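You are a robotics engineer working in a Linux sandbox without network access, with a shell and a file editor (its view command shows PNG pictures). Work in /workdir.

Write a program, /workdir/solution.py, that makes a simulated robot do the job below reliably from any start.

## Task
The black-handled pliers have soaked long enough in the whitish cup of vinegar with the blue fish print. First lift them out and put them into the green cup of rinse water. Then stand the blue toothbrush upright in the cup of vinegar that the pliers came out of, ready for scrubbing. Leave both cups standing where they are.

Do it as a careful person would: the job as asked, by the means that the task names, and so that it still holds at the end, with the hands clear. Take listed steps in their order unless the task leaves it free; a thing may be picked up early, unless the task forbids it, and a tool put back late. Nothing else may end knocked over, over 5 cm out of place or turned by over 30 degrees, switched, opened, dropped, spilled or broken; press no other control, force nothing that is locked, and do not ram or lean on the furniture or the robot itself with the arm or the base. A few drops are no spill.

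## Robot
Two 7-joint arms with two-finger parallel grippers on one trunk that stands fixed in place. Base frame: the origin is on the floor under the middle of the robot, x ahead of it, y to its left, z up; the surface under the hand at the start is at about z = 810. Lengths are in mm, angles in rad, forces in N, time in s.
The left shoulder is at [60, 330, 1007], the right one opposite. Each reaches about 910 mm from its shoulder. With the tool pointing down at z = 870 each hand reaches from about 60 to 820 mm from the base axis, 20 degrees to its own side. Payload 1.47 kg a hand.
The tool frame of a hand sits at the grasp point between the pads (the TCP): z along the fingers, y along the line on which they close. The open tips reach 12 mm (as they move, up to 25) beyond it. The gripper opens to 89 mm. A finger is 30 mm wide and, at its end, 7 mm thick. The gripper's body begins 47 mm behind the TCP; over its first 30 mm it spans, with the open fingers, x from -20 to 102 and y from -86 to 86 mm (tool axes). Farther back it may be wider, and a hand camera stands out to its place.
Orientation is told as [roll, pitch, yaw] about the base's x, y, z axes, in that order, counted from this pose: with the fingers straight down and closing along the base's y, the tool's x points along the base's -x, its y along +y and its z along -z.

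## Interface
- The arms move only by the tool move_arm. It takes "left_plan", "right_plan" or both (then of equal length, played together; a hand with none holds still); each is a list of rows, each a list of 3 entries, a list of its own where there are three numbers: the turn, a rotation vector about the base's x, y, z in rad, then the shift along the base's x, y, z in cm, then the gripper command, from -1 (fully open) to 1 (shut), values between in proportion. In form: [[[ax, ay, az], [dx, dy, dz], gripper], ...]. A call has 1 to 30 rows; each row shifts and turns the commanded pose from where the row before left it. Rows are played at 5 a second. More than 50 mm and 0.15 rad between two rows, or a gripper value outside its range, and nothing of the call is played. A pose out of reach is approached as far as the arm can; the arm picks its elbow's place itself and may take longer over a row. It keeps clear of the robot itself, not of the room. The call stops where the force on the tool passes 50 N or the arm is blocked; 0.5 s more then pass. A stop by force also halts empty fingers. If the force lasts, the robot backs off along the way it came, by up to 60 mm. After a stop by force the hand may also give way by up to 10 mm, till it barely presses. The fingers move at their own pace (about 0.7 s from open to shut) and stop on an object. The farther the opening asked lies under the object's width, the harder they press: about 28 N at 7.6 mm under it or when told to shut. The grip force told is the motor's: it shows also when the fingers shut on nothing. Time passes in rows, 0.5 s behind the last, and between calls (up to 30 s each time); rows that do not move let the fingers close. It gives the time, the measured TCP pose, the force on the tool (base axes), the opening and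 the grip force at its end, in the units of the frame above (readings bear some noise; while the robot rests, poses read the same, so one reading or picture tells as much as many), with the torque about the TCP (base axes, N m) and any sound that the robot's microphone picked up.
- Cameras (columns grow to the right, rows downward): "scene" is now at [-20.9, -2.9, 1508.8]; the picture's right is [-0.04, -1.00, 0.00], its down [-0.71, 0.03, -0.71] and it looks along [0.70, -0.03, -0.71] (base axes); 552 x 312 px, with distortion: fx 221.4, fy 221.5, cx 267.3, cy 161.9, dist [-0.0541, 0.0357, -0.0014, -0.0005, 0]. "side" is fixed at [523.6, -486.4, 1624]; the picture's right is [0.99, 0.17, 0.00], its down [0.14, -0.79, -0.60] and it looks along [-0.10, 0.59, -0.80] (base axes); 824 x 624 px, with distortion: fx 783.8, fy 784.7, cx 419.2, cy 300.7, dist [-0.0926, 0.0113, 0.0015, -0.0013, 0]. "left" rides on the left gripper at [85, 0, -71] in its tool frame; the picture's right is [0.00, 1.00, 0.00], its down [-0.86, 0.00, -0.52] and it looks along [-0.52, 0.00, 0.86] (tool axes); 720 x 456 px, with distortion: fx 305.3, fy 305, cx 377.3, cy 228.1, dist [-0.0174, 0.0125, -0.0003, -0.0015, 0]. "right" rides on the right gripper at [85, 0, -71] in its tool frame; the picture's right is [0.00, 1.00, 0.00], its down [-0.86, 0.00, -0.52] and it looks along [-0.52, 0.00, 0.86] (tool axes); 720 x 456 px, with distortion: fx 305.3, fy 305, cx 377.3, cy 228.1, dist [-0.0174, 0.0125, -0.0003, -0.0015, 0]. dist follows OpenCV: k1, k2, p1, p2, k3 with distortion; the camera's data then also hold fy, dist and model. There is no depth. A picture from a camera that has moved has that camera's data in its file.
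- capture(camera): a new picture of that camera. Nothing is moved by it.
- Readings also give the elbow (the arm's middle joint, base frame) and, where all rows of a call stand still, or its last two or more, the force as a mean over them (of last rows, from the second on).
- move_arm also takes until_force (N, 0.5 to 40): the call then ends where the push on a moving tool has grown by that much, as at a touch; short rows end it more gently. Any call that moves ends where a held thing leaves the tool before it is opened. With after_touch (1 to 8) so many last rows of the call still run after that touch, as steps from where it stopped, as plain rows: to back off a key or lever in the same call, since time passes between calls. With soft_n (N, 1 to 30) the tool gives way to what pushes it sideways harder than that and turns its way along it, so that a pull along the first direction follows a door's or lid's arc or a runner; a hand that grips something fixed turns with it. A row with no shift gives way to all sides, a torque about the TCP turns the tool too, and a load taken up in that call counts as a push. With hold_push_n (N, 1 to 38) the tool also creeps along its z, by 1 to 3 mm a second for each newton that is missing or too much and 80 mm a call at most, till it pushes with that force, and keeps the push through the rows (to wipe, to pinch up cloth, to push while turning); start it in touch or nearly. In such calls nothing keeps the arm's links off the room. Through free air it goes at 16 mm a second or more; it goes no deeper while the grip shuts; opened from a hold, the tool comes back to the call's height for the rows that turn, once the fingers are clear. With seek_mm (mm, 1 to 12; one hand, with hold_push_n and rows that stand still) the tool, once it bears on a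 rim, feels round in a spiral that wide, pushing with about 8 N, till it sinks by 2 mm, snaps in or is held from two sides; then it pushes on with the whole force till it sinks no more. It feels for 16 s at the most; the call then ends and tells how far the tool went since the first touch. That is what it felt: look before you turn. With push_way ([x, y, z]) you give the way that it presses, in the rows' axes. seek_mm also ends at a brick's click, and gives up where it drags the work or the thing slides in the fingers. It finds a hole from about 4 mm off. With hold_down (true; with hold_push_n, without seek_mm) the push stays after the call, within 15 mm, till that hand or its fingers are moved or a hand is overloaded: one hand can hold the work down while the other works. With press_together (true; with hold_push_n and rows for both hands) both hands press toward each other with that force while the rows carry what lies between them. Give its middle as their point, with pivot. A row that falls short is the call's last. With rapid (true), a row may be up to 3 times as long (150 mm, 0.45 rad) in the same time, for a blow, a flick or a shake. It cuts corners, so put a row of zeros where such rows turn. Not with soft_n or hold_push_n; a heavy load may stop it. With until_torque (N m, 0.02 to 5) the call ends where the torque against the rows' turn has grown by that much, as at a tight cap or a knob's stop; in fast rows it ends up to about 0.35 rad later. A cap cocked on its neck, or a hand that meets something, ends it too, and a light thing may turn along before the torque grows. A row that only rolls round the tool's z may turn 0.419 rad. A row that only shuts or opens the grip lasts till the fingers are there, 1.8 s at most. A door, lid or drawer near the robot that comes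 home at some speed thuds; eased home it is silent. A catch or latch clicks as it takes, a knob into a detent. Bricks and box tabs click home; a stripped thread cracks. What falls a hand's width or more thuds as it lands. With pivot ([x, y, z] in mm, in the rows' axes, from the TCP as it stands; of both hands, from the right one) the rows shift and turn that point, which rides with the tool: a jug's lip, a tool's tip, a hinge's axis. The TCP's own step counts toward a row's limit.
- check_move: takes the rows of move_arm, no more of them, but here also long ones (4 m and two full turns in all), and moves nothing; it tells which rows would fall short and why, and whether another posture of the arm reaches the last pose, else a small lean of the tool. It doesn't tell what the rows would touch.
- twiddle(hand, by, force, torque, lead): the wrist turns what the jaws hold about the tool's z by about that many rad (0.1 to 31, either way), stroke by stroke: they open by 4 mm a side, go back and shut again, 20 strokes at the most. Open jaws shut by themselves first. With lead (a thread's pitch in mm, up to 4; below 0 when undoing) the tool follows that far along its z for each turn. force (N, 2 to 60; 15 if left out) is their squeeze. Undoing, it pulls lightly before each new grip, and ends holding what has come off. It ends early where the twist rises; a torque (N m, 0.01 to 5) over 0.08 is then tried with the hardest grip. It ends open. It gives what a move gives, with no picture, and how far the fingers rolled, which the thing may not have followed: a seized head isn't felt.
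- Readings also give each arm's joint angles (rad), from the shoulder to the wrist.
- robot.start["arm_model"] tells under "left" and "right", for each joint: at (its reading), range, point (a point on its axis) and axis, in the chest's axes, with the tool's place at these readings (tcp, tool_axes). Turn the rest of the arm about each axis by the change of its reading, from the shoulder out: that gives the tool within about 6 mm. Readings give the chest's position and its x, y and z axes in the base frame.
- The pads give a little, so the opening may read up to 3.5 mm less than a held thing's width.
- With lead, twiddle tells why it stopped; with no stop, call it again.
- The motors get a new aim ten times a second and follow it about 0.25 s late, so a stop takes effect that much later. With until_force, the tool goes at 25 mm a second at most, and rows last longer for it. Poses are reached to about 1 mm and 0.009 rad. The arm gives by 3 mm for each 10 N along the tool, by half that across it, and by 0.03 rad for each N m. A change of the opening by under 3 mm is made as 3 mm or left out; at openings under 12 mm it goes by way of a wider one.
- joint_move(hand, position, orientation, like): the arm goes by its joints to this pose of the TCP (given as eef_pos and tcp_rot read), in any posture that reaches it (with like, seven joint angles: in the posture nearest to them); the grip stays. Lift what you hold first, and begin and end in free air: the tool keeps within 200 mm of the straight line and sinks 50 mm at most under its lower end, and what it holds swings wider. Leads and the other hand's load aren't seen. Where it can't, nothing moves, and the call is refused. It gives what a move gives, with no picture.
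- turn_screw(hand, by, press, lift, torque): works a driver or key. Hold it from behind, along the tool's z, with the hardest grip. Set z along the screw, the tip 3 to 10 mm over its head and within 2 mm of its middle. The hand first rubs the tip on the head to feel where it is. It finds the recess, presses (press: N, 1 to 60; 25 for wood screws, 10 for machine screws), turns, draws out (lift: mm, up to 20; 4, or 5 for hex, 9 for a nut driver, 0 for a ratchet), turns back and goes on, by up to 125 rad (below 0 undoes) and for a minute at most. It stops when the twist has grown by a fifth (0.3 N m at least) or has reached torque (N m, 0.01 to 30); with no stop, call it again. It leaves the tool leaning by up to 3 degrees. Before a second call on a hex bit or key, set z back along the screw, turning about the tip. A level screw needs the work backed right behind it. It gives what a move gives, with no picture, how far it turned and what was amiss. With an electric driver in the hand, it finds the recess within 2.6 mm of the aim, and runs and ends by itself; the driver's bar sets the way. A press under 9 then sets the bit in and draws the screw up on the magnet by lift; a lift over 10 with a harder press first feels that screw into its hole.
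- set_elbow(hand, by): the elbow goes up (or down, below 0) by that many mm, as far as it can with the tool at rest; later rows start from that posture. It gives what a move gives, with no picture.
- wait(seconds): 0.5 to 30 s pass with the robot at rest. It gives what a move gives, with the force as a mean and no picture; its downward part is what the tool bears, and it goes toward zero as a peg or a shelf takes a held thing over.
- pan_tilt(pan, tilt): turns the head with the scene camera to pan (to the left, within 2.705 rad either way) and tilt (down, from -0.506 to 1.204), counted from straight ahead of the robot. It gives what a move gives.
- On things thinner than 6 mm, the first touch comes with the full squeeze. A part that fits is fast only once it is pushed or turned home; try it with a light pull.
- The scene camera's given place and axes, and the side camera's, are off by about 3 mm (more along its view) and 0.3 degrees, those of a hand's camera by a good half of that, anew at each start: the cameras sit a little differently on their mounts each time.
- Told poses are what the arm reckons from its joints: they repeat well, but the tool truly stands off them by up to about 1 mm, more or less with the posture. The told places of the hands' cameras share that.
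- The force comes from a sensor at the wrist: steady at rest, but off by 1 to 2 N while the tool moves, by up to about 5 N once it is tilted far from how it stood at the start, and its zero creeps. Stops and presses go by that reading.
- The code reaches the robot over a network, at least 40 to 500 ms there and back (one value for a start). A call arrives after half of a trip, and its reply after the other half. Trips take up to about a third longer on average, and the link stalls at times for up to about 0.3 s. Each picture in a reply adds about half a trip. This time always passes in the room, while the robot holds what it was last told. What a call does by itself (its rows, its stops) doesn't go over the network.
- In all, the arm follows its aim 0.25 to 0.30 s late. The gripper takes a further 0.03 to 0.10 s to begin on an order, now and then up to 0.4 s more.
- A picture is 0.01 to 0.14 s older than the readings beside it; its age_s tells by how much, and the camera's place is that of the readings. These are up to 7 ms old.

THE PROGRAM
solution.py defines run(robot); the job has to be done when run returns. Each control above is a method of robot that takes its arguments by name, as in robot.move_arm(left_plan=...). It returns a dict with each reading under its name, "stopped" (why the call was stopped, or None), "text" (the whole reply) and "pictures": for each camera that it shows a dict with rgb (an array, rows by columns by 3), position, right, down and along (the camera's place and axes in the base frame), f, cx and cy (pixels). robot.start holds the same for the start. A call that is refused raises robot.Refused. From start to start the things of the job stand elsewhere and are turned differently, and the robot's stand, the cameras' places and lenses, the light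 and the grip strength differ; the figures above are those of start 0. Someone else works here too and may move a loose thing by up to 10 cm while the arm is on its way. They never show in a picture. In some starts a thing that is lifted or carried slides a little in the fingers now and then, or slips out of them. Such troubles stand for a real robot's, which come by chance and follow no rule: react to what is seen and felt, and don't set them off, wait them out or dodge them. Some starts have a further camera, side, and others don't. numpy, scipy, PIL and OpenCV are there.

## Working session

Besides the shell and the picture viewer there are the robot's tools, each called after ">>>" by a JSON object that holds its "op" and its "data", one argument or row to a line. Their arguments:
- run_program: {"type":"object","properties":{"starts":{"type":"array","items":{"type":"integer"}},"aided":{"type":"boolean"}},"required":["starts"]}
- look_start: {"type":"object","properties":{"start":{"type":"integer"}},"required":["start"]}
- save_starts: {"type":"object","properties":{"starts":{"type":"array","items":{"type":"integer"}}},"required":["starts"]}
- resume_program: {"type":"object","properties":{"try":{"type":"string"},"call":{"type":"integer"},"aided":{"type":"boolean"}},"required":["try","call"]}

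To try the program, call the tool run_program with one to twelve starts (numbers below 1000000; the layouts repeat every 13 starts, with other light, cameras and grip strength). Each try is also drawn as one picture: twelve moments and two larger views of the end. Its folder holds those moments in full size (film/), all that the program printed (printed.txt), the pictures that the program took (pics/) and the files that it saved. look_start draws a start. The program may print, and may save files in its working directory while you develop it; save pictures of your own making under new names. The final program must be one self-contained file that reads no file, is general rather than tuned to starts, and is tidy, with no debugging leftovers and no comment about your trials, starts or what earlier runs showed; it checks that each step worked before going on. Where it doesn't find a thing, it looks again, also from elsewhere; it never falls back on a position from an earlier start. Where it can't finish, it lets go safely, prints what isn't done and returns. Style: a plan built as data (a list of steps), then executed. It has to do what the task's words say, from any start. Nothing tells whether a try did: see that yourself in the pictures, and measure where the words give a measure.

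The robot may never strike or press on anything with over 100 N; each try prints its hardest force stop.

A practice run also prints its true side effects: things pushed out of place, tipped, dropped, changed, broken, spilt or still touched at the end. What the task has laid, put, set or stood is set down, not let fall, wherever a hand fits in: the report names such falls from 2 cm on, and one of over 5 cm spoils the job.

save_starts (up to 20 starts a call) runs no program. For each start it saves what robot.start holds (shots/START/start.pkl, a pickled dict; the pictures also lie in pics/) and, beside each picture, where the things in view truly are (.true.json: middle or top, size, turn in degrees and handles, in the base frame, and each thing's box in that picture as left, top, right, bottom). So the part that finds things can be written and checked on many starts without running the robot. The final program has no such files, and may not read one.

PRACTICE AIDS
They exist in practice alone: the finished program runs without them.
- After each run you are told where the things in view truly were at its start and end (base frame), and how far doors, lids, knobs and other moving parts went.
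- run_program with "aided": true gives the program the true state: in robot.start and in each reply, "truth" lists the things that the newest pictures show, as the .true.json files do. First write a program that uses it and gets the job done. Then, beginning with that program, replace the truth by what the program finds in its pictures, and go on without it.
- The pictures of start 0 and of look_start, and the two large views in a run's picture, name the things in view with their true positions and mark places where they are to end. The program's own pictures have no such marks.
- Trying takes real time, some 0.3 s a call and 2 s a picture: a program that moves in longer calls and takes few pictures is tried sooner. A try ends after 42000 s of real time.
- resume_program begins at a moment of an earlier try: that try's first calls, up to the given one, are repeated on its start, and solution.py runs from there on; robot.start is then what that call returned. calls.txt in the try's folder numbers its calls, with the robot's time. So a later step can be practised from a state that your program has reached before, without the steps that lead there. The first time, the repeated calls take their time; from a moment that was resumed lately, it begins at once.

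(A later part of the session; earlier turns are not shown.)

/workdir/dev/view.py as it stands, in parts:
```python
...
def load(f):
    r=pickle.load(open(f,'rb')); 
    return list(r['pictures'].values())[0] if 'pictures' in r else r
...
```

```bash
cd /workdir/runs/020_start33; ls; cat printed.txt | head -60; cut -c1-260 log.txt | sed -n 1,140p; cat /workdir/dev/debug.py
```

```text
c005_left.pkl
c008_left.pkl
c010_left.pkl
c013_left.pkl
c017_left.pkl
c028_left.pkl
c031_left.pkl
c034_left.pkl
c037_left.pkl
c041_left.pkl
c043_left.pkl
c048_left.pkl
c051_left.pkl
c053_left.pkl
c058_left.pkl
c061_left.pkl
c063_left.pkl
c068_left.pkl
c071_left.pkl
c073_left.pkl
c078_left.pkl
c081_left.pkl
c083_left.pkl
c088_left.pkl
c091_left.pkl
c093_left.pkl
c098_left.pkl
c101_left.pkl
c103_left.pkl
c108_left.pkl
c111_left.pkl
c113_left.pkl
calls.txt
film
film.png
log.txt
pics
printed.txt
solution.py
carry the pliers over the rinse cup: forced drop
grasp the pliers: the left arm fell short of its pose
grasp the pliers: the left arm fell short of its pose
grasp the pliers: the left arm fell short of its pose
grasp the pliers: the left arm fell short of its pose
grasp the pliers: the left arm fell short of its pose
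grasp the pliers: the left arm fell short of its pose
grasp the pliers: the left arm fell short of its pose
grasp the pliers: the left arm fell short of its pose
Not done: grasp the pliers; lift the pliers; carry the pliers over the rinse cup; lower the pliers into the rinse cup; let go of the pliers; check the pliers in the rinse cup; find the toothbrush; make room round the toothbrush; reach over the toothbrush; grasp the toothbrush; lift the toothbrush; carry the toothbrush over the vinegar cup; lower the toothbrush into the vinegar cup; let go of the toothbrush; check the toothbrush in the vinegar cup; check the pliers once more; take the hands clear
== survey
    cups G[444.5 -37.1]0.84 W[597.8  61. ]0.63
    find_in_cup foot[579.7  52.  814.4] lean 25 az 16 s0.59
    find_lying foot[396.3 217.5 815. ] lean 90 az 34 s0.84
== find pliers
  2 t7.5 r rows 27 [259.7, -479.6, 1199.9] F[-0.4, -0.4, -0.3] w88.8  long[612,54,889]y-155t70 rins[446,-38,877]y35t0 blue[473,270,818]y34t0 fish[601,60,877]y-90t0 
  4 t13.6 l rows 27 [506.7, 90.9, 1054.6] F[0.4, 0.0, 0.9] w88.8   
  5 capture left 
    cups G[447.3 -37.6]0.94 W[600.7  60.5]0.81
    find_in_cup foot[582.9  52.8 813.1] lean 19 az 24 s0.78
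== approach pliers rinse
  7 t18.4 l rows 12 [615.6, 93.0, 1033.1] F[0.1, -0.5, 0.5] w88.8   
   grasp left 202 -10 [-0.4  0.9  0. ] [  0.   26.3 150. ]
== take pliers
  8 capture left 
    cups W[601.1  60.7]0.99
    find_in_cup foot[580.4  55.6 812.3] lean 20 az 20 s0.79
  9 t20.0 l rows 3 [616.7, 92.3, 1004.0] F[0.1, -0.2, 0.0] w88.8   
  10 capture left 
    cups W[602.2  60.8]0.97
    find_in_cup foot[580.6  56.7 811.9] lean 20 az 19 s0.76
  11 t21.5 l rows 1 [616.8, 92.6, 1004.1] F[0.3, -0.4, -0.3] w25.7   
  12 t23.9 l rows 9 [616.8, 92.6, 972.5] F[0.1, -0.5, -0.2] w25.7   
  13 capture left 
    cups W[601.6  60.7]0.93
  14 t25.9 l rows 4 [616.6, 92.5, 972.4] F[0.0, -1.6, 0.0] w8.9  long[608,58,887]y-166t69 
   pose [202. -10. -12.] held foot [-73.6  51.3 142.6] top [ 6.6 24.   4.5]
== lift pliers
  15 t27.7 l rows 6 [589.4, 79.9, 984.8] F[0.1, -0.1, -1.4] w8.9  long[598,51,898]y-175t82 
  16 t30.1 l rows 9 [585.4, 80.0, 1133.3] F[0.8, -0.3, -1.1] w8.9  long[603,54,1047]y149t88 
  17 capture left long[603,54,1047]y148t88
    find_held foot[596.4  63.7 965.4] lean 2 az -23 s0.74
  20 t32.6 l rows 8 [585.3, 237.2, 1135.8] F[0.5, -0.4, -0.8] w8.9  long[597,205,1050]y91t90 
  21 t33.8 l rows 3 [584.9, 236.3, 1036.9] F[0.7, -0.3, -1.4] w8.9  long[597,204,951]y80t90 
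  22 t35.2 l rows 3 [584.8, 236.5, 1036.5] F[0.7, -0.3, 0.1] w30.0  long[596,180,816]y94t180 fish[601,58,877]y-90t0 
  23 t36.8 l rows 1 [584.8, 236.5, 1036.6] F[0.8, -0.4, 0.2] w0.0  long[596,181,815]y95t179 
== recover
  24 t38.0 l rows 1 [584.8, 236.5, 1036.6] F[0.6, -0.3, 0.0] w24.0   
  25 t39.0 l rows 2 [584.7, 236.3, 1070.4] F[0.1, -0.3, 0.3] w24.0   
== find pliers
  27 t41.6 l rows 10 [384.5, 20.1, 1053.3] F[0.1, -0.2, 1.1] w24.0   
  28 capture left 
    cups W[598.   57.4]0.89 G[445.3 -37.2]0.83
    find_in_cup foot[445.1 -48.8 813.3] lean 13 az 133 s0.08
  30 t44.8 l rows 6 [528.3, 97.1, 1054.4] F[0.4, -0.3, 0.8] w24.0   
  31 capture left 
    cups W[599.9  57.8]0.89 G[446.5 -37.7]0.87
    find_in_cup foot[616.2  84.8 813.1] lean 12 az 157 s0.34
  33 t47.9 l rows 6 [417.7, 136.8, 1149.6] F[0.3, -0.2, 1.0] w24.0   
  34 capture left 
    cups W[599.5  58.3]0.79 G[445.9 -37.3]0.66
    cups W[818.2 397.5]0.79 W[599.5  58.3]0.79 G[445.9 -37.3]0.66
    find_lying foot[575.7 259.9 815. ] lean 90 az -84 s0.75
  36 t51.6 l rows 7 [505.1, 203.2, 985.0] F[0.5, -0.3, 0.9] w24.0   
  37 capture left 
    cups W[598.1  60.9]0.89
    find_lying foot[575.1 261.  815. ] lean 90 az -84 s0.73
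== approach pliers rinse
  38 t54.1 l rows 1 [504.7, 203.1, 985.2] F[0.2, -0.2, 0.7] w26.7   
  40 t59.2 l rows 22 [617.0, 125.9, 896.6] F[0.0, 0.1, 0.2] w26.7  fish[601,57,877]y-90t0 
   grasp left 266 -8 [1.  0.1 0. ] [  0.   26.3 150. ]
== take pliers
  41 capture left 
    find_lying foot[582.5 262.4 815. ] lean 90 az -87 s0.68
  42 t61.5 l rows 4 [619.0, 124.1, 864.7] F[0.6, 0.3, 7.5] w26.7  fish[600,45,876]y-91t0 
  43 capture left 
    find_lying foot[581.  260.5 815. ] lean 90 az -86 s0.66
  44 t63.5 l rows 3 [620.3, 121.5, 857.1] F[-2.0, 0.9, 17.6] w26.7  fish[608,38,877]y-77t1 
!! SETBACK the left arm fell short of its pose
== recover
  45 t66.4 l rows 11 [617.2, 125.8, 1054.4] F[0.0, -0.6, -0.2] w26.7  fish[609,51,877]y-76t0 
!! SETBACK the left arm fell short of its pose
== find pliers
  47 t70.8 l rows 19 [507.1, 202.1, 984.2] F[0.6, 0.2, 0.5] w26.7   
  48 capture left 
    cups W[606.3  53.6]0.88
    find_lying foot[576.  260.8 815. ] lean 90 az -84 s0.73
== approach pliers rinse
  50 t77.0 l rows 22 [617.3, 125.3, 897.5] F[0.2, -0.3, -0.5] w26.7   
   grasp left 266 -8 [1.  0.1 0. ] [  0.   26.3 150. ]
== take pliers
  51 capture left 
    find_lying foot[580.6 261.4 815. ] lean 90 az -86 s0.66
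  52 t79.2 l rows 4 [618.7, 124.1, 861.2] F[-0.6, 1.0, 4.2] w26.7  fish[609,42,877]y-76t0 
  53 capture left fish[609,41,877]y-76t0
    find_lying foot[581.1 260.4 815. ] lean 90 az -86 s0.63
  54 t80.9 l rows 2 [621.5, 122.2, 857.7] F[-0.9, 1.3, 13.0] w26.7  fish[611,40,877]y-75t0 
!! SETBACK the left arm fell short of its pose
== recover
  55 t83.7 l rows 11 [619.3, 125.0, 1054.9] F[-0.2, 0.1, -0.7] w26.7  fish[611,49,877]y-74t0 
!! SETBACK the left arm fell short of its pose
== find pliers
  57 t88.2 l rows 19 [507.1, 203.5, 984.9] F[0.3, -0.1, 0.7] w26.7   
  58 capture left 
    cups W[608.6  51.6]0.89
    find_lying foot[575.3 260.  815. ] lean 90 az -84 s0.74
== approach pliers rinse
  60 t94.3 l rows 22 [617.5, 124.2, 898.1] F[-0.3, -0.5, 0.3] w26.7   
   grasp left 266 -8 [1.  0.1 0. ] [  0.   26.3 150. ]
== take pliers
  61 capture left 
    find_lying foot[579.2 259.5 815. ] lean 90 az -85 s0.65
  62 t96.7 l rows 4 [618.7, 123.7, 860.3] F[0.2, -0.1, 2.4] w26.7  fish[611,40,877]y-74t0 
  63 capture left 
    find_lying foot[580.4 261.  815. ] lean 90 az -86 s0.66
  64 t98.5 l rows 2 [620.6, 122.8, 857.8] F[-0.7, 0.5, 13.9] w26.7   
!! SETBACK the left arm fell short of its pose
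== recover
  65 t101.3 l rows 11 [618.1, 125.1, 1055.9] F[-0.2, -0.4, -0.3] w26.7  fish[611,50,877]y-75t0 
!! SETBACK the left arm fell short of its pose
== find pliers
  67 t105.7 l rows 19 [506.0, 203.4, 984.4] F[0.0, -0.7, 0.9] w26.7   
  68 capture left 
    cups W[607.7  53.1]0.88
    find_lying foot[576.4 260.4 815. ] lean 90 az -85 s0.73
== approach pliers rinse
  70 t112.1 l rows 22 [618.7, 125.4, 897.5] F[0.3, 0.1, -0.4] w26.7   
   grasp left 266 -8 [1.  0.1 0. ] [  0.   26.3 150. ]
== take pliers
  71 capture left 
    find_lying foot[578.6 260.6 815. ] lean 90 az -85 s0.65
  72 t114.7 l rows 4 [618.8, 124.6, 861.2] F[0.5, -0.2, 1.9] w26.7  fish[611,42,877]y-75t0 
  73 capture left 
    find_lying foot[581.6 260.5 815. ] lean 90 az -86 s0.66
  74 t116.4 l rows 2 [621.6, 122.8, 858.1] F[-1.1, 3.0, 13.4] w26.7  fish[612,40,877]y-75t0 
!! SETBACK the left arm fell short of its pose
== recover
  75 t119.3 l rows 11 [618.7, 124.5, 1056.2] F[-0.2, -0.2, -0.3] w26.7  fish[610,48,877]y-76t0 
!! SETBACK the left arm fell short of its pose
== find pliers
  77 t123.8 l rows 19 [506.4, 202.2, 984.6] F[0.1, -0.2, 0.7] w26.7   
  78 capture left 
    cups W[608.5  50.8]0.89
    find_lying foot[577.2 261.  815. ] lean 90 az -85 s0.74
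== approach pliers rinse
  80 t130.1 l rows 22 [618.0, 125.8, 897.7] F[-0.2, -0.5, -0.1] w26.7   
   grasp left 266 -8 [1.  0.1 0. ] [  0.   26.3 150. ]
== take pliers
  81 capture left 
    find_lying foot[579.1 260.7 815. ] lean 90 az -85 s0.67


import pickle as _pk
np.set_printoptions(precision=1, suppress=True)
_log = open('log.txt', 'w')
def L(*a): print(*a, file=_log, flush=True)
def _lie(l): return f'foot{l.foot} lean {np.arccos(np.clip(l.along[2],-1,1))/DEG:.0f} az {azimuth(l.along)/DEG:.0f} s{l.score:.2f}'
class _Proxy:
    def __init__(s, r): s.r = r; s.start = r.start; s.Refused = r.Refused; s.n = 0; s.seen = {}; s.last = r.start
    def _t(s, r):
        return ' '.join(f"{t['name'][:6]}{t['centre']}y{t['yaw']:.0f}t{t['tilt']}".replace('.0','').replace(' ','') for t in r.get('truth', []) if t['name'] in ('long-nose pliers', 'blue toothbrush', 'rinse cup', 'fish print cup'))
    def _c(s, r):
        o = []
        for t in r.get('truth', []):
            if t['name'] in ('long-nose pliers', 'blue toothbrush', 'rinse cup', 'fish print cup'):
                x = f"{t['name'][:4]}{t['centre']}y{t['yaw']:.0f}t{t['tilt']}".replace('.0','').replace(' ','')
                if s.seen.get(t['name']) != x: o.append(x)
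                s.seen[t['name']] = x
        return ' '.join(o)
    def move_arm(s, **k):
        s.n += 1; r = s.r.move_arm(**k); h = 'left' if 'left_plan' in k else 'right'; s.last = r
        extra = [l for l in r['text'].split('\n') if not l.startswith(('left_', 'right_', 'chest', 'head', 'clock')) and 'joints allow' not in l]
        L(f"  {s.n} t{r['clock']} {h[0]} rows {len(k[h+'_plan'])} {r[h+'_eef_pos']} F{r[h+'_force']} w{r[h+'_width']} ", s._c(r), ' '.join(extra)[:110])
        return r
    def check_move(s, **k):
        s.n += 1; r = s.r.check_move(**k)
        if 'short' in r['text']: L(f'  {s.n} check', r['text'][:170])
        return r
    def capture(s, **k):
        s.n += 1; r = s.r.capture(**k); L(f"  {s.n} capture {k['camera']}", s._c(r))
        p = dict(r['pictures'][k['camera']]); del p['rgb']; p['opening'] = s.last.get(k['camera'] + '_width'); p['truth'] = r.get('truth')
        _pk.dump(p, open(f'c{s.n:03d}_{k["camera"]}.pkl', 'wb'))
        return r
    def __getattr__(s, n): return getattr(s.r, n)
def _wrapf(name, fmt):
    f = globals()[name]
    def g(*a, **k):
        r = f(*a, **k); L('    ' + name, fmt(r)); return r
    globals()[name] = g
for _n in ('find_in_cup', 'find_lying', 'find_held'): _wrapf(_n, _lie)
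_fc = find_cups
def find_cups(*a):
    r = _fc(*a)
    if r: L('    cups', ' '.join(f"{'G' if c.green else 'W'}{c.xy}{c.score:.2f}" for c in r))
    return r
def _wrapm(name):
    f = getattr(Job, name)
    def g(job, *a, **k):
        L('==', name, *[getattr(x, 'name', x) for x in a if isinstance(x, (Shape, str))])
        try: r = f(job, *a, **k)
        except Setback as e: L('!! SETBACK', e); raise
        if name in ('approach','make_room') and job.grasp: L('   grasp', job.grasp.arm.side, round(job.grasp.yaw / DEG), round(job.grasp.tilt / DEG), job.grasp.side, job.grasp.holds[0].point)
        if name == 'take': L('   pose', np.round(job.arm.pose.angles / DEG), 'held foot', job.held.foot, 'top', job.held.at(job.load.length))
        if name == 'carry': L('   entry', round(job.entry_yaw / DEG), round(job.arm.pose.tilt / DEG))
        return r
    setattr(Job, name, g)
for _n in 'survey find approach take lift carry lower release check_stands clear_hands recover give_up watch put_back make_room'.split():
    if hasattr(Job, _n): _wrapm(_n)
_run = run
def run(robot): _run(_Proxy(robot))
```

```bash
cd /workdir/dev; cat m3.py; python3 m3.py 020_start33 34 41 43; python3 -c "
import json
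for t in json.load(open('/workdir/shots/33/pics/000_scene.true.json')) if False else []: print(t)
"; ls /workdir/shots/33 /workdir/shots/33/pics
```

```text
import sys,cv2,numpy as np,runpic as R
run=sys.argv[1]; ks=[int(x) for x in sys.argv[2:]]
c=R.caps(run)
ims=[]
for k in ks:
    im=np.ascontiguousarray(c[k]['rgb'][...,::-1]).copy(); cv2.putText(im,str(k),(10,30),0,1,(0,0,255),2); ims.append(im)
while len(ims)%2: ims.append(np.zeros_like(ims[0]))
cv2.imwrite('m1.png',np.vstack([np.hstack(ims[i:i+2]) for i in range(0,len(ims),2)]))
/workdir/shots/33:
pics
start.pkl

/workdir/shots/33/pics:
000_left.json
000_left.png
000_left.true.json
000_right.json
000_right.png
000_right.true.json
000_scene.json
000_scene.png
000_scene.true.json
000_side.json
000_side.png
000_side.true.json
```

View /workdir/dev/m1.png

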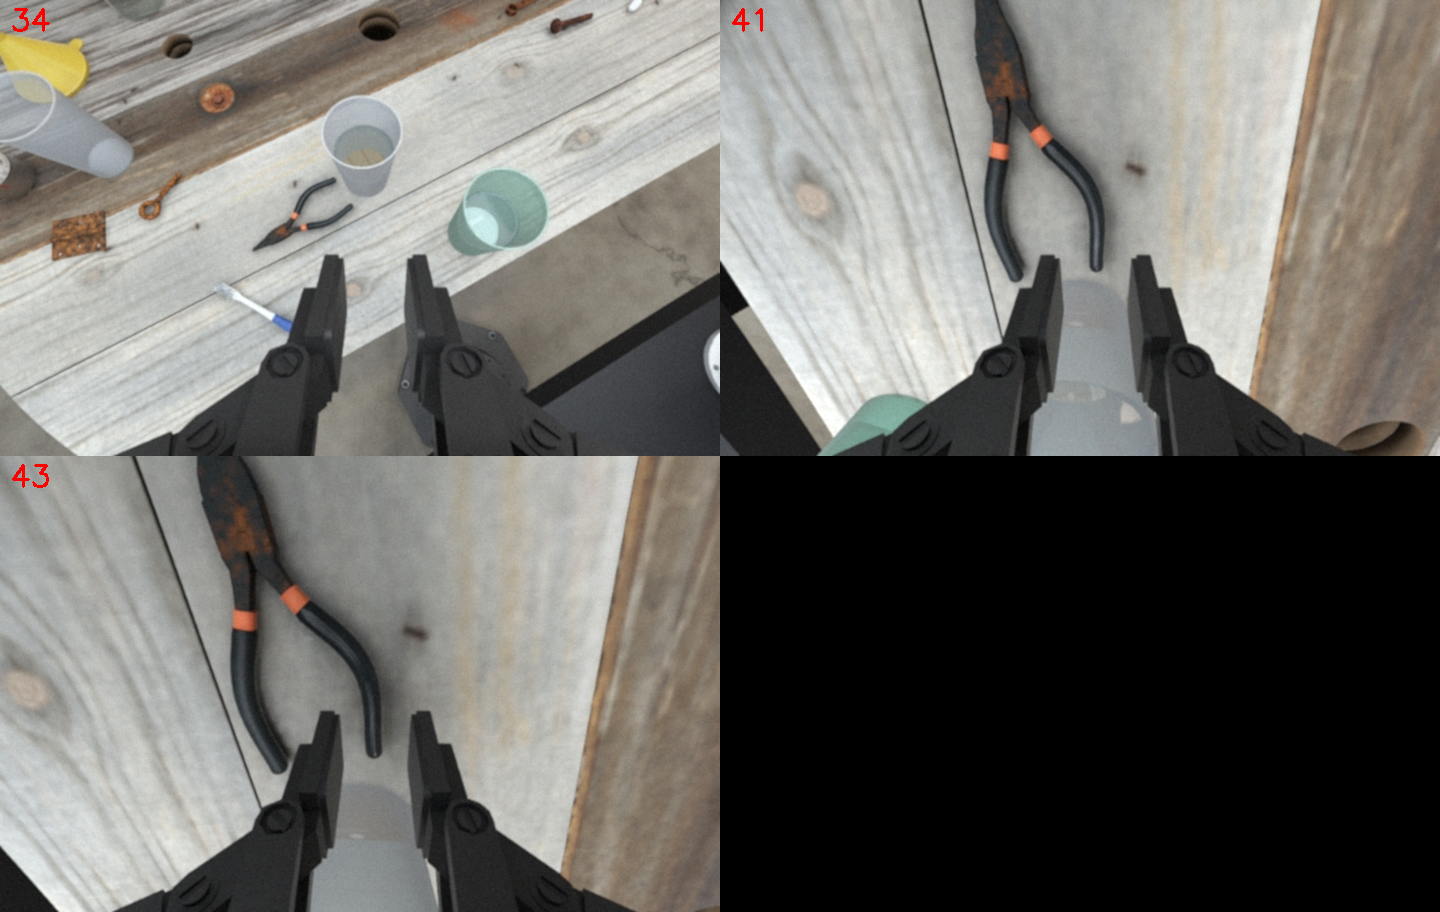

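```bash
cd /workdir/dev; cp part1.py part1_v4.py; cp part2.py part2_v4.py
python3 - <<'E'
import json,glob,numpy as np
for s in range(13):
    T={}
    for f in glob.glob(f'/workdir/shots/{s}/pics/*.true.json'):
        d=json.load(open(f))
        if isinstance(d,dict): d=d.get('things',d)
        for t in d: T[t['name']]=t
    v=np.array(T['fish print cup']['centre'][:2]); b=np.array(T['blue toothbrush']['centre'][:2])
    o=[(round(float(np.linalg.norm(np.array(t['centre'][:2])-b))),round(float(np.linalg.norm(np.array(t['centre'][:2])-v))),n,t['size'][2]) for n,t in T.items() if 'centre' in t and n not in('blue toothbrush','long-nose pliers') and t['size'][2]>25]
    print(s,sorted(o)[:5])
E
```

```text
Traceback (most recent call last):
  File "<stdin>", line 9, in <module>
KeyError: 'size'
```

```bash
cd /workdir/runs; for r in 020_start27 020_start29 020_start37; do echo "#### $r"; cat $r/printed.txt; grep -v "^    cups\|capture" $r/log.txt | cut -c1-200 | sed -n 18,75p; done | head -190
```

```text
#### 020_start27
carry the pliers over the rinse cup: forced drop
lift the toothbrush: the left arm was stopped: stopped in row 3 (left hand): the held thing left the tool; the commanded pose is now the measured one
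carry the toothbrush over the vinegar cup: forced drop
reach over the toothbrush: no grasp of the toothbrush is in reach
The pliers are in the rinse cup and the toothbrush stands in the vinegar cup.
   pose [183. -30.  15.] held foot [-117.6  -46.7  105.1] top [  4.3 -21.9   1.4]
== lift pliers
  15 t27.0 l rows 7 [731.1, 56.4, 982.5] F[-0.1, 0.2, -1.2] w9.1  long[741,69,898]y-21t91 
  16 t29.5 l rows 9 [728.5, 56.2, 1129.6] F[0.4, 0.3, -1.1] w9.1  long[749,69,1047]y-2t98 
    find_held foot[758.   81.2 966.3] lean 9 az -177 s0.78
  20 t32.7 l rows 10 [551.8, -84.1, 1134.6] F[0.1, 0.0, -1.6] w9.1  long[558,-70,1047]y-9t91 
  21 t33.9 l rows 3 [551.8, -83.2, 1035.1] F[0.0, 0.3, -1.4] w9.1  long[559,-69,947]y-16t91 
  22 t35.3 l rows 3 [551.7, -83.4, 1035.0] F[-0.2, 0.2, 0.0] w29.6  long[489,-36,815]y-45t179 
  23 t36.6 l rows 1 [551.3, -84.2, 1035.0] F[0.1, 0.1, 0.0] w0.0   
== recover
  24 t37.6 l rows 1 [551.3, -84.1, 1035.0] F[0.1, 0.2, -0.1] w23.9   
  25 t38.6 l rows 2 [551.5, -83.8, 1070.8] F[-0.1, 0.1, -0.2] w23.9   
== find pliers
  27 t43.0 l rows 18 [259.9, 479.3, 1200.0] F[0.0, 0.2, -0.2] w23.9   
  29 t45.5 r rows 9 [403.4, -300.3, 1054.0] F[0.4, -0.2, 0.1] w88.7   
    find_in_cup foot[ 509.5 -324.2  811.5] lean 17 az 156 s0.01
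  32 t49.6 r rows 12 [661.1, 34.7, 1054.0] F[0.0, -0.7, 0.0] w88.7   
    find_in_cup foot[728.4  99.6 811. ] lean 12 az -137 s0.00
  35 t53.4 r rows 9 [418.2, -136.1, 1150.1] F[0.0, -0.3, -0.1] w88.7   
    find_lying foot[557.  -83.7 815. ] lean 90 az 136 s0.66
  38 t56.7 r rows 6 [430.6, -76.6, 984.3] F[0.3, -0.6, 0.1] w88.7   
    find_lying foot[554.6 -85.1 815. ] lean 90 az 136 s0.66
== approach pliers rinse
  40 t59.2 r rows 1 [430.7, -76.7, 984.7] F[0.3, -0.2, 0.1] w25.6   
  42 t64.1 r rows 21 [435.0, -7.3, 896.7] F[0.4, -0.1, -0.2] w25.6   
   grasp right -234 -8 [-0.7 -0.7  0. ] [  0.   26.3 150. ]
== take pliers
    find_lying foot[552.3 -86.5 815. ] lean 90 az 134 s0.67
  44 t66.8 r rows 4 [435.2, -7.3, 859.9] F[-0.1, 0.1, -0.2] w25.6   
    find_lying foot[553.  -85.3 815. ] lean 90 az 135 s0.68
  46 t68.5 r rows 2 [435.1, -6.6, 849.4] F[0.0, 0.1, -0.2] w25.6   
  47 t71.1 r rows 10 [435.1, -7.4, 837.6] F[0.2, -0.3, 0.0] w25.6   stopped in row 10 (right hand): the force on the tool changed by as much as was asked; the commanded pose now 
  48 t71.9 r rows 1 [434.9, -7.5, 837.6] F[0.2, 0.0, 0.2] w25.6   
    find_lying foot[552.8 -85.3 815. ] lean 90 az 135 s0.63
  50 t74.8 r rows 4 [434.8, -7.6, 837.5] F[0.4, 0.0, 0.3] w10.8  long[487,-40,815]y-48t179 
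   pose [-235.   -8.   -0.] held foot [127.5 -50.9  40.1] top [-30.9 -24.6  18.6]
== lift pliers
  51 t76.2 r rows 3 [435.0, -8.3, 851.9] F[0.3, 0.3, -1.4] w10.4  long[487,-41,826]y-48t174 
  52 t79.7 r rows 14 [512.1, -115.7, 994.7] F[0.4, -0.2, -1.5] w10.4  long[564,-148,969]y-48t174 
    find_held foot[ 631.  -195.8  956.2] lean 85 az 135 s0.68
== carry pliers rinse
  55 t87.0 r rows 30 [485.0, -215.3, 1100.5] F[0.3, 0.2, -1.9] w10.4  long[468,-203,1037]y92t122 
  56 t90.8 r rows 16 [471.2, -270.6, 1113.3] F[0.5, -0.1, -1.2] w10.4  long[488,-288,1049]y124t92 
   entry -11 76
== lower pliers rinse
    find_held foot[ 475.9 -298.9  970.5] lean 6 az -11 s0.74
== watch rinse
  60 t95.0 l rows 14 [326.5, 8.8, 1173.8] F[-0.4, 0.4, -0.1] w23.9  long[488,-288,1049]y125t92 
  62 t96.8 r rows 3 [469.5, -273.0, 1109.8] F[0.5, -0.4, -1.2] w10.4  long[493,-293,1049]y12t85 
    find_held foot[ 489.2 -305.4  969.7] lean 0 az 85 s0.74
  65 t100.6 r rows 13 [470.7, -273.0, 1053.8] F[0.4, -0.5, -1.0] w10.4  long[494,-292,992]y18t85 
    find_held foot[ 492.7 -303.9  913. ] lean 1 az -170 s0.72
  68 t104.4 r rows 13 [474.3, -273.5, 990.4] F[0.6, -0.3, -1.1] w10.4  long[497,-292,928]y24t86 
  69 t106.5 r rows 7 [474.0, -273.2, 965.0] F[0.6, -0.2, -1.5] w9.7  long[495,-293,897]y9t88 
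  70 t107.3 r rows 1 [474.0, -273.3, 964.8] F[0.2, 0.0, -0.9] w9.7  long[495,-293,897]y7t88 
  71 t109.0 r rows 5 [493.8, -276.6, 967.7] F[0.1, 0.1, -1.3] w9.7  long[506,-294,897]y162t97 rins[492,-301,877]y40t0 
== release pliers
  72 t110.6 r rows 3 [493.0, -276.1, 968.0] F[0.4, -0.2, 0.1] w26.0  long[509,-291,893]y174t99 
#### 020_start29
carry the pliers over the rinse cup: forced drop
carry the toothbrush over the vinegar cup: forced drop
reach over the toothbrush: no grasp of the toothbrush is in reach
The pliers are in the rinse cup and the toothbrush stands in the vinegar cup.
   pose [190. -20.  13.] held foot [-98.5 -49.6 125.4] top [  3.3 -22.9   2.2]
== lift pliers
  15 t29.6 l rows 7 [684.0, 139.9, 983.9] F[-0.9, 0.3, -2.3] w9.2  long[683,154,898]y-170t85 
  16 t32.1 l rows 9 [681.5, 140.6, 1132.1] F[-1.7, 0.0, -2.7] w9.2  long[689,155,1047]y-30t91 
    find_held foot[686.  165.9 965.2] lean 1 az -144 s0.78
  20 t35.3 l rows 8 [603.0, 272.9, 1136.1] F[-0.3, -1.1, -2.1] w9.2  long[604,288,1050]y-56t90 
  21 t36.7 l rows 3 [604.2, 274.1, 1036.2] F[-0.9, -0.5, -2.3] w9.2  long[605,289,950]y-53t90 
  22 t38.2 l rows 3 [604.0, 273.9, 1036.1] F[-0.5, -1.1, -0.8] w29.7  long[536,304,815]y-35t179 
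  23 t39.6 l rows 1 [604.1, 273.9, 1036.2] F[-0.6, -0.8, -0.6] w0.0   
== recover
  24 t40.9 l rows 1 [604.1, 273.9, 1036.2] F[-0.5, -0.8, -0.5] w23.9   
  25 t42.1 l rows 2 [603.9, 273.2, 1071.2] F[-0.5, -0.8, -0.7] w23.9   
== find pliers
  27 t45.0 l rows 10 [601.9, 185.2, 1053.2] F[-1.6, 0.8, -1.5] w23.9   
    find_in_cup foot[681.8 148.1 810.8] lean 10 az 161 s0.01
  30 t48.7 l rows 7 [562.8, 5.8, 1054.5] F[-2.2, 0.6, -1.5] w23.9   
    find_in_cup foot[636.3 -46.1 814.1] lean 18 az 161 s0.05
  33 t52.4 l rows 7 [417.7, 136.8, 1149.3] F[-1.7, 0.3, -0.8] w23.9   
    find_lying foot[610.1 263.8 815. ] lean 90 az 144 s0.65
  36 t56.6 l rows 8 [463.2, 314.5, 985.4] F[-1.1, -0.4, -1.6] w23.9   
    find_lying foot[610.5 267.  815. ] lean 90 az 145 s0.72
== approach pliers rinse
  38 t59.1 l rows 1 [463.2, 314.2, 985.9] F[-1.4, -0.3, -1.4] w26.9   
  40 t62.8 l rows 14 [475.1, 326.9, 898.6] F[-1.2, 0.3, -0.7] w26.9   
   grasp left 136 -22 [-0.6 -0.8  0. ] [  0.   26.3 150. ]
== take pliers
    find_lying foot[611.1 267.5 815. ] lean 90 az 146 s0.70
  42 t65.6 l rows 4 [476.6, 327.2, 861.8] F[-1.2, 0.6, -0.8] w26.9   
    find_lying foot[610.  266.6 815. ] lean 90 az 145 s0.67
  44 t67.6 l rows 2 [474.6, 327.4, 851.0] F[-1.0, 0.6, -0.6] w26.9   
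  45 t70.2 l rows 10 [476.0, 328.0, 840.2] F[-1.3, 0.5, -0.2] w26.9   stopped in row 10 (left hand): the force on the tool changed by as much as was asked; the commanded pose now l
  46 t71.2 l rows 1 [474.7, 326.7, 840.3] F[-1.3, 0.2, -0.6] w26.9   
    find_lying foot[612.  268.9 815. ] lean 90 az 147 s0.61
  48 t74.1 l rows 4 [474.8, 326.8, 840.3] F[-1.2, -0.2, -0.6] w9.2  long[536,305,815]y-35t179 
   pose [135. -22.  -0.] held foot [118.6 -55.   75.6] top [-28.6 -23.8  15.7]
== lift pliers
  49 t75.4 l rows 3 [475.8, 326.2, 855.0] F[-0.9, 0.2, -1.7] w9.2  long[537,304,822]y-35t171 
  50 t79.1 l rows 14 [572.7, 229.8, 995.8] F[-1.1, 1.1, -1.8] w9.2  long[633,210,957]y-34t166 fish[691,135,877]y-111t1 
    find_held foot[710.  187.2 918.6] lean 70 az 153 s0.74
== carry pliers rinse
  53 t87.0 l rows 30 [457.0, 163.5, 1099.7] F[-0.5, -0.3, -1.3] w9.2  long[425,128,1041]y-154t146 fish[690,135,877]y-111t0 
  54 t90.1 l rows 12 [609.5, -14.4, 1128.1] F[-1.6, -0.9, -2.3] w9.2  long[624,-21,1054]y143t97 
   entry -3 47
== lower pliers rinse
    find_held foot[632.3 -36.5 970.7] lean 1 az -17 s0.76
  56 t94.0 l rows 13 [611.4, -15.2, 1070.9] F[-1.2, -0.9, -2.2] w9.2  long[627,-22,997]y139t96 
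    find_held foot[632.6 -37.1 914.1] lean 1 az -19 s0.76
  58 t98.0 l rows 14 [614.1, -13.7, 1004.6] F[-1.1, -1.0, -2.7] w9.2  long[632,-21,931]y132t95 
  59 t100.2 l rows 7 [614.0, -14.5, 980.1] F[-1.3, -1.0, -2.2] w9.2  long[631,-22,906]y137t95 
  60 t103.0 l rows 10 [614.6, -14.6, 970.6] F[-1.1, -0.7, -2.5] w9.2  long[632,-22,897]y133t95 
  61 t104.9 l rows 6 [634.1, -14.1, 972.9] F[-0.9, -1.0, -2.0] w9.2  long[641,-21,898]y158t103 
== release pliers
  62 t106.5 l rows 3 [634.2, -14.0, 972.6] F[-0.7, -0.9, -0.9] w25.5  long[645,-18,892]y160t105 
  63 t108.6 l rows 7 [613.8, -18.6, 1072.2] F[-1.1, -0.7, -1.1] w25.5   
== check_stands pliers rinse
  65 t115.5 l rows 30 [423.5, 99.5, 1099.4] F[-0.4, 0.2, 0.1] w25.5   
  66 t118.1 l rows 9 [564.9, 6.5, 1054.3] F[-2.4, 0.1, -0.7] w25.5   
    find_in_cup foot[627.5 -25.2 814.7] lean 14 az -18 s0.78
#### 020_start37
carry the pliers over the rinse cup: forced drop
carry the toothbrush over the vinegar cup: forced drop
reach over the toothbrush: no grasp of the toothbrush is in reach
The pliers are in the rinse cup and the toothbrush stands in the vinegar cup.
   pose [213. -10.   5.] held foot [-68.6 -51.3 146.6] top [  8.8 -24.2   6.9]
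== lift pliers
  15 t29.2 l rows 6 [655.3, 134.5, 985.5] F[-0.2, 0.2, -1.3] w9.1  long[650,149,894]y-174t86 
  16 t31.7 l rows 9 [651.9, 133.8, 1133.8] F[-0.2, 0.1, -1.5] w9.1  long[657,149,1042]y-3t92 
    find_held foot[655.3 162.5 960.1] lean 3 az -152 s0.75
  20 t34.8 l rows 8 [578.1, 282.3, 1143.0] F[-0.3, -0.1, -1.2] w9.1  long[579,295,1051]y-71t90 
  21 t36.1 l rows 3 [576.8, 281.1, 1043.5] F[-0.4, 0.0, -1.1] w9.1  long[578,294,951]y-69t90 
  22 t37.6 l rows 3 [577.0, 281.0, 1043.7] F[-0.2, 0.0, 0.0] w30.4  long[599,368,815]y-78t1 
  23 t38.8 l rows 1 [577.0, 281.0, 1043.6] F[-0.2, -0.2, 0.1] w0.0   
== recover
  24 t39.9 l rows 1 [577.0, 281.1, 1043.6] F[-0.2, -0.2, -0.1] w24.0   
  25 t41.2 l rows 2 [577.5, 280.9, 1071.3] F[-0.2, 0.0, 0.0] w24.0   
== find pliers
  27 t44.8 l rows 14 [452.5, -27.8, 1053.3] F[-0.8, 0.5, 0.5] w24.0   
    find_in_cup foot[517.7 -89.9 811. ] lean 12 az 129 s0.03
  30 t48.6 l rows 8 [569.3, 183.2, 1054.0] F[-1.0, 0.1, 0.3] w24.0   
    find_in_cup foot[672.8 175.3 811.4] lean 16 az 180 s0.00
  33 t52.2 l rows 6 [418.3, 136.3, 1150.0] F[-1.0, 0.3, 0.5] w24.0   
    find_lying foot[603.4 287.4 815. ] lean 90 az 100 s0.65
  36 t56.6 l rows 9 [507.4, 360.2, 984.9] F[-0.7, 0.3, 0.1] w24.0   
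    find_lying foot[603.  287.5 815. ] lean 90 az 100 s0.68
== approach pliers rinse
  38 t58.9 l rows 1 [507.5, 360.5, 985.2] F[-0.8, 0.4, 0.7] w26.9   
  40 t64.1 l rows 21 [550.7, 426.3, 898.5] F[-0.3, 0.2, 0.7] w26.9   
   grasp left 91 -22 [-1.  -0.2  0. ] [  0.   26.3 150. ]
== take pliers
    find_lying foot[602.5 287.4 815. ] lean 90 az 101 s0.72
  42 t66.6 l rows 4 [549.6, 425.6, 861.7] F[-0.4, 0.2, 0.6] w26.9   
    find_lying foot[598.6 287.  815. ] lean 90 az 99 s0.67
  44 t68.5 l rows 2 [549.4, 426.4, 851.2] F[-0.3, 0.2, 0.6] w26.9   
  45 t71.3 l rows 10 [549.6, 426.5, 838.6] F[-0.6, 0.3, 0.9] w26.9   stopped in row 10 (left hand): the force on the tool changed by as much as was asked; the commanded pose now l
  46 t72.2 l rows 1 [549.6, 426.6, 838.7] F[-0.3, 0.3, 0.8] w26.9   
    find_lying foot[596.2 287.2 815. ] lean 90 az 98 s0.62
  48 t75.0 l rows 4 [549.3, 426.5, 838.8] F[-0.7, -0.1, 0.5] w8.8  long[594,364,815]y-83t1 
   pose [ 89. -22.  -0.] held foot [119.1 -50.   74.1] top [-29.  -23.5  14.1]
== lift pliers
  49 t76.3 l rows 3 [549.8, 426.2, 853.3] F[-0.6, 0.1, -0.7] w8.8  long[594,365,819]y-83t9 
  50 t79.8 l rows 14 [544.5, 290.2, 995.1] F[-0.4, 0.0, -0.8] w8.8  long[589,229,961]y-83t9 
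    find_held foot[587.8 147.5 945.8] lean 82 az 97 s0.73
== carry pliers rinse
  53 t87.3 l rows 29 [504.9, -49.7, 1121.5] F[-1.3, 0.4, -0.5] w8.8  long[518,-97,1051]y-32t93 
   entry -27 60
== lower pliers rinse
    find_held foot[524.3 -88.4 970.1] lean 2 az 157 s0.75
== watch rinse
  57 t91.2 r rows 12 [353.0, -396.3, 1175.0] F[0.1, -0.7, -0.4] w88.8  long[517,-97,1052]y-31t93 
  59 t92.5 l rows 1 [503.0, -49.3, 1121.7] F[-1.1, 0.1, -0.4] w8.8  long[513,-95,1050]y-36t91 
    find_held foot[513.8 -81.4 969. ] lean 3 az -47 s0.74
  62 t94.3 l rows 2 [501.6, -47.8, 1119.2] F[-1.1, 0.3, -0.4] w8.8  long[514,-96,1050]y-42t94 
    find_held foot[517.5 -84.1 968.6] lean 1 az -80 s0.76
  65 t98.4 l rows 13 [501.0, -47.4, 1064.0] F[-1.2, 0.1, -0.2] w8.8  long[513,-97,996]y-51t94 
    find_held foot[515.4 -85.4 914.9] lean 1 az -24 s0.76
  67 t102.6 l rows 14 [502.6, -46.3, 998.6] F[-0.9, 0.2, -0.4] w8.8  long[516,-96,931]y-45t95 
  68 t104.7 l rows 7 [502.2, -46.4, 972.3] F[-1.1, 0.1, 0.0] w8.8  long[515,-96,904]y-47t94 
  69 t105.8 l rows 2 [501.8, -46.5, 971.1] F[-1.2, 0.2, -0.4] w8.8  long[515,-97,903]y-46t95 
  70 t107.7 l rows 6 [519.9, -55.2, 974.8] F[-1.2, 0.2, -0.6] w8.8  long[525,-100,900]y170t84 
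== release pliers
  71 t109.4 l rows 3 [519.9, -55.1, 975.1] F[-1.2, 0.2, 0.6] w26.4  long[530,-100,892]y159t80 
```

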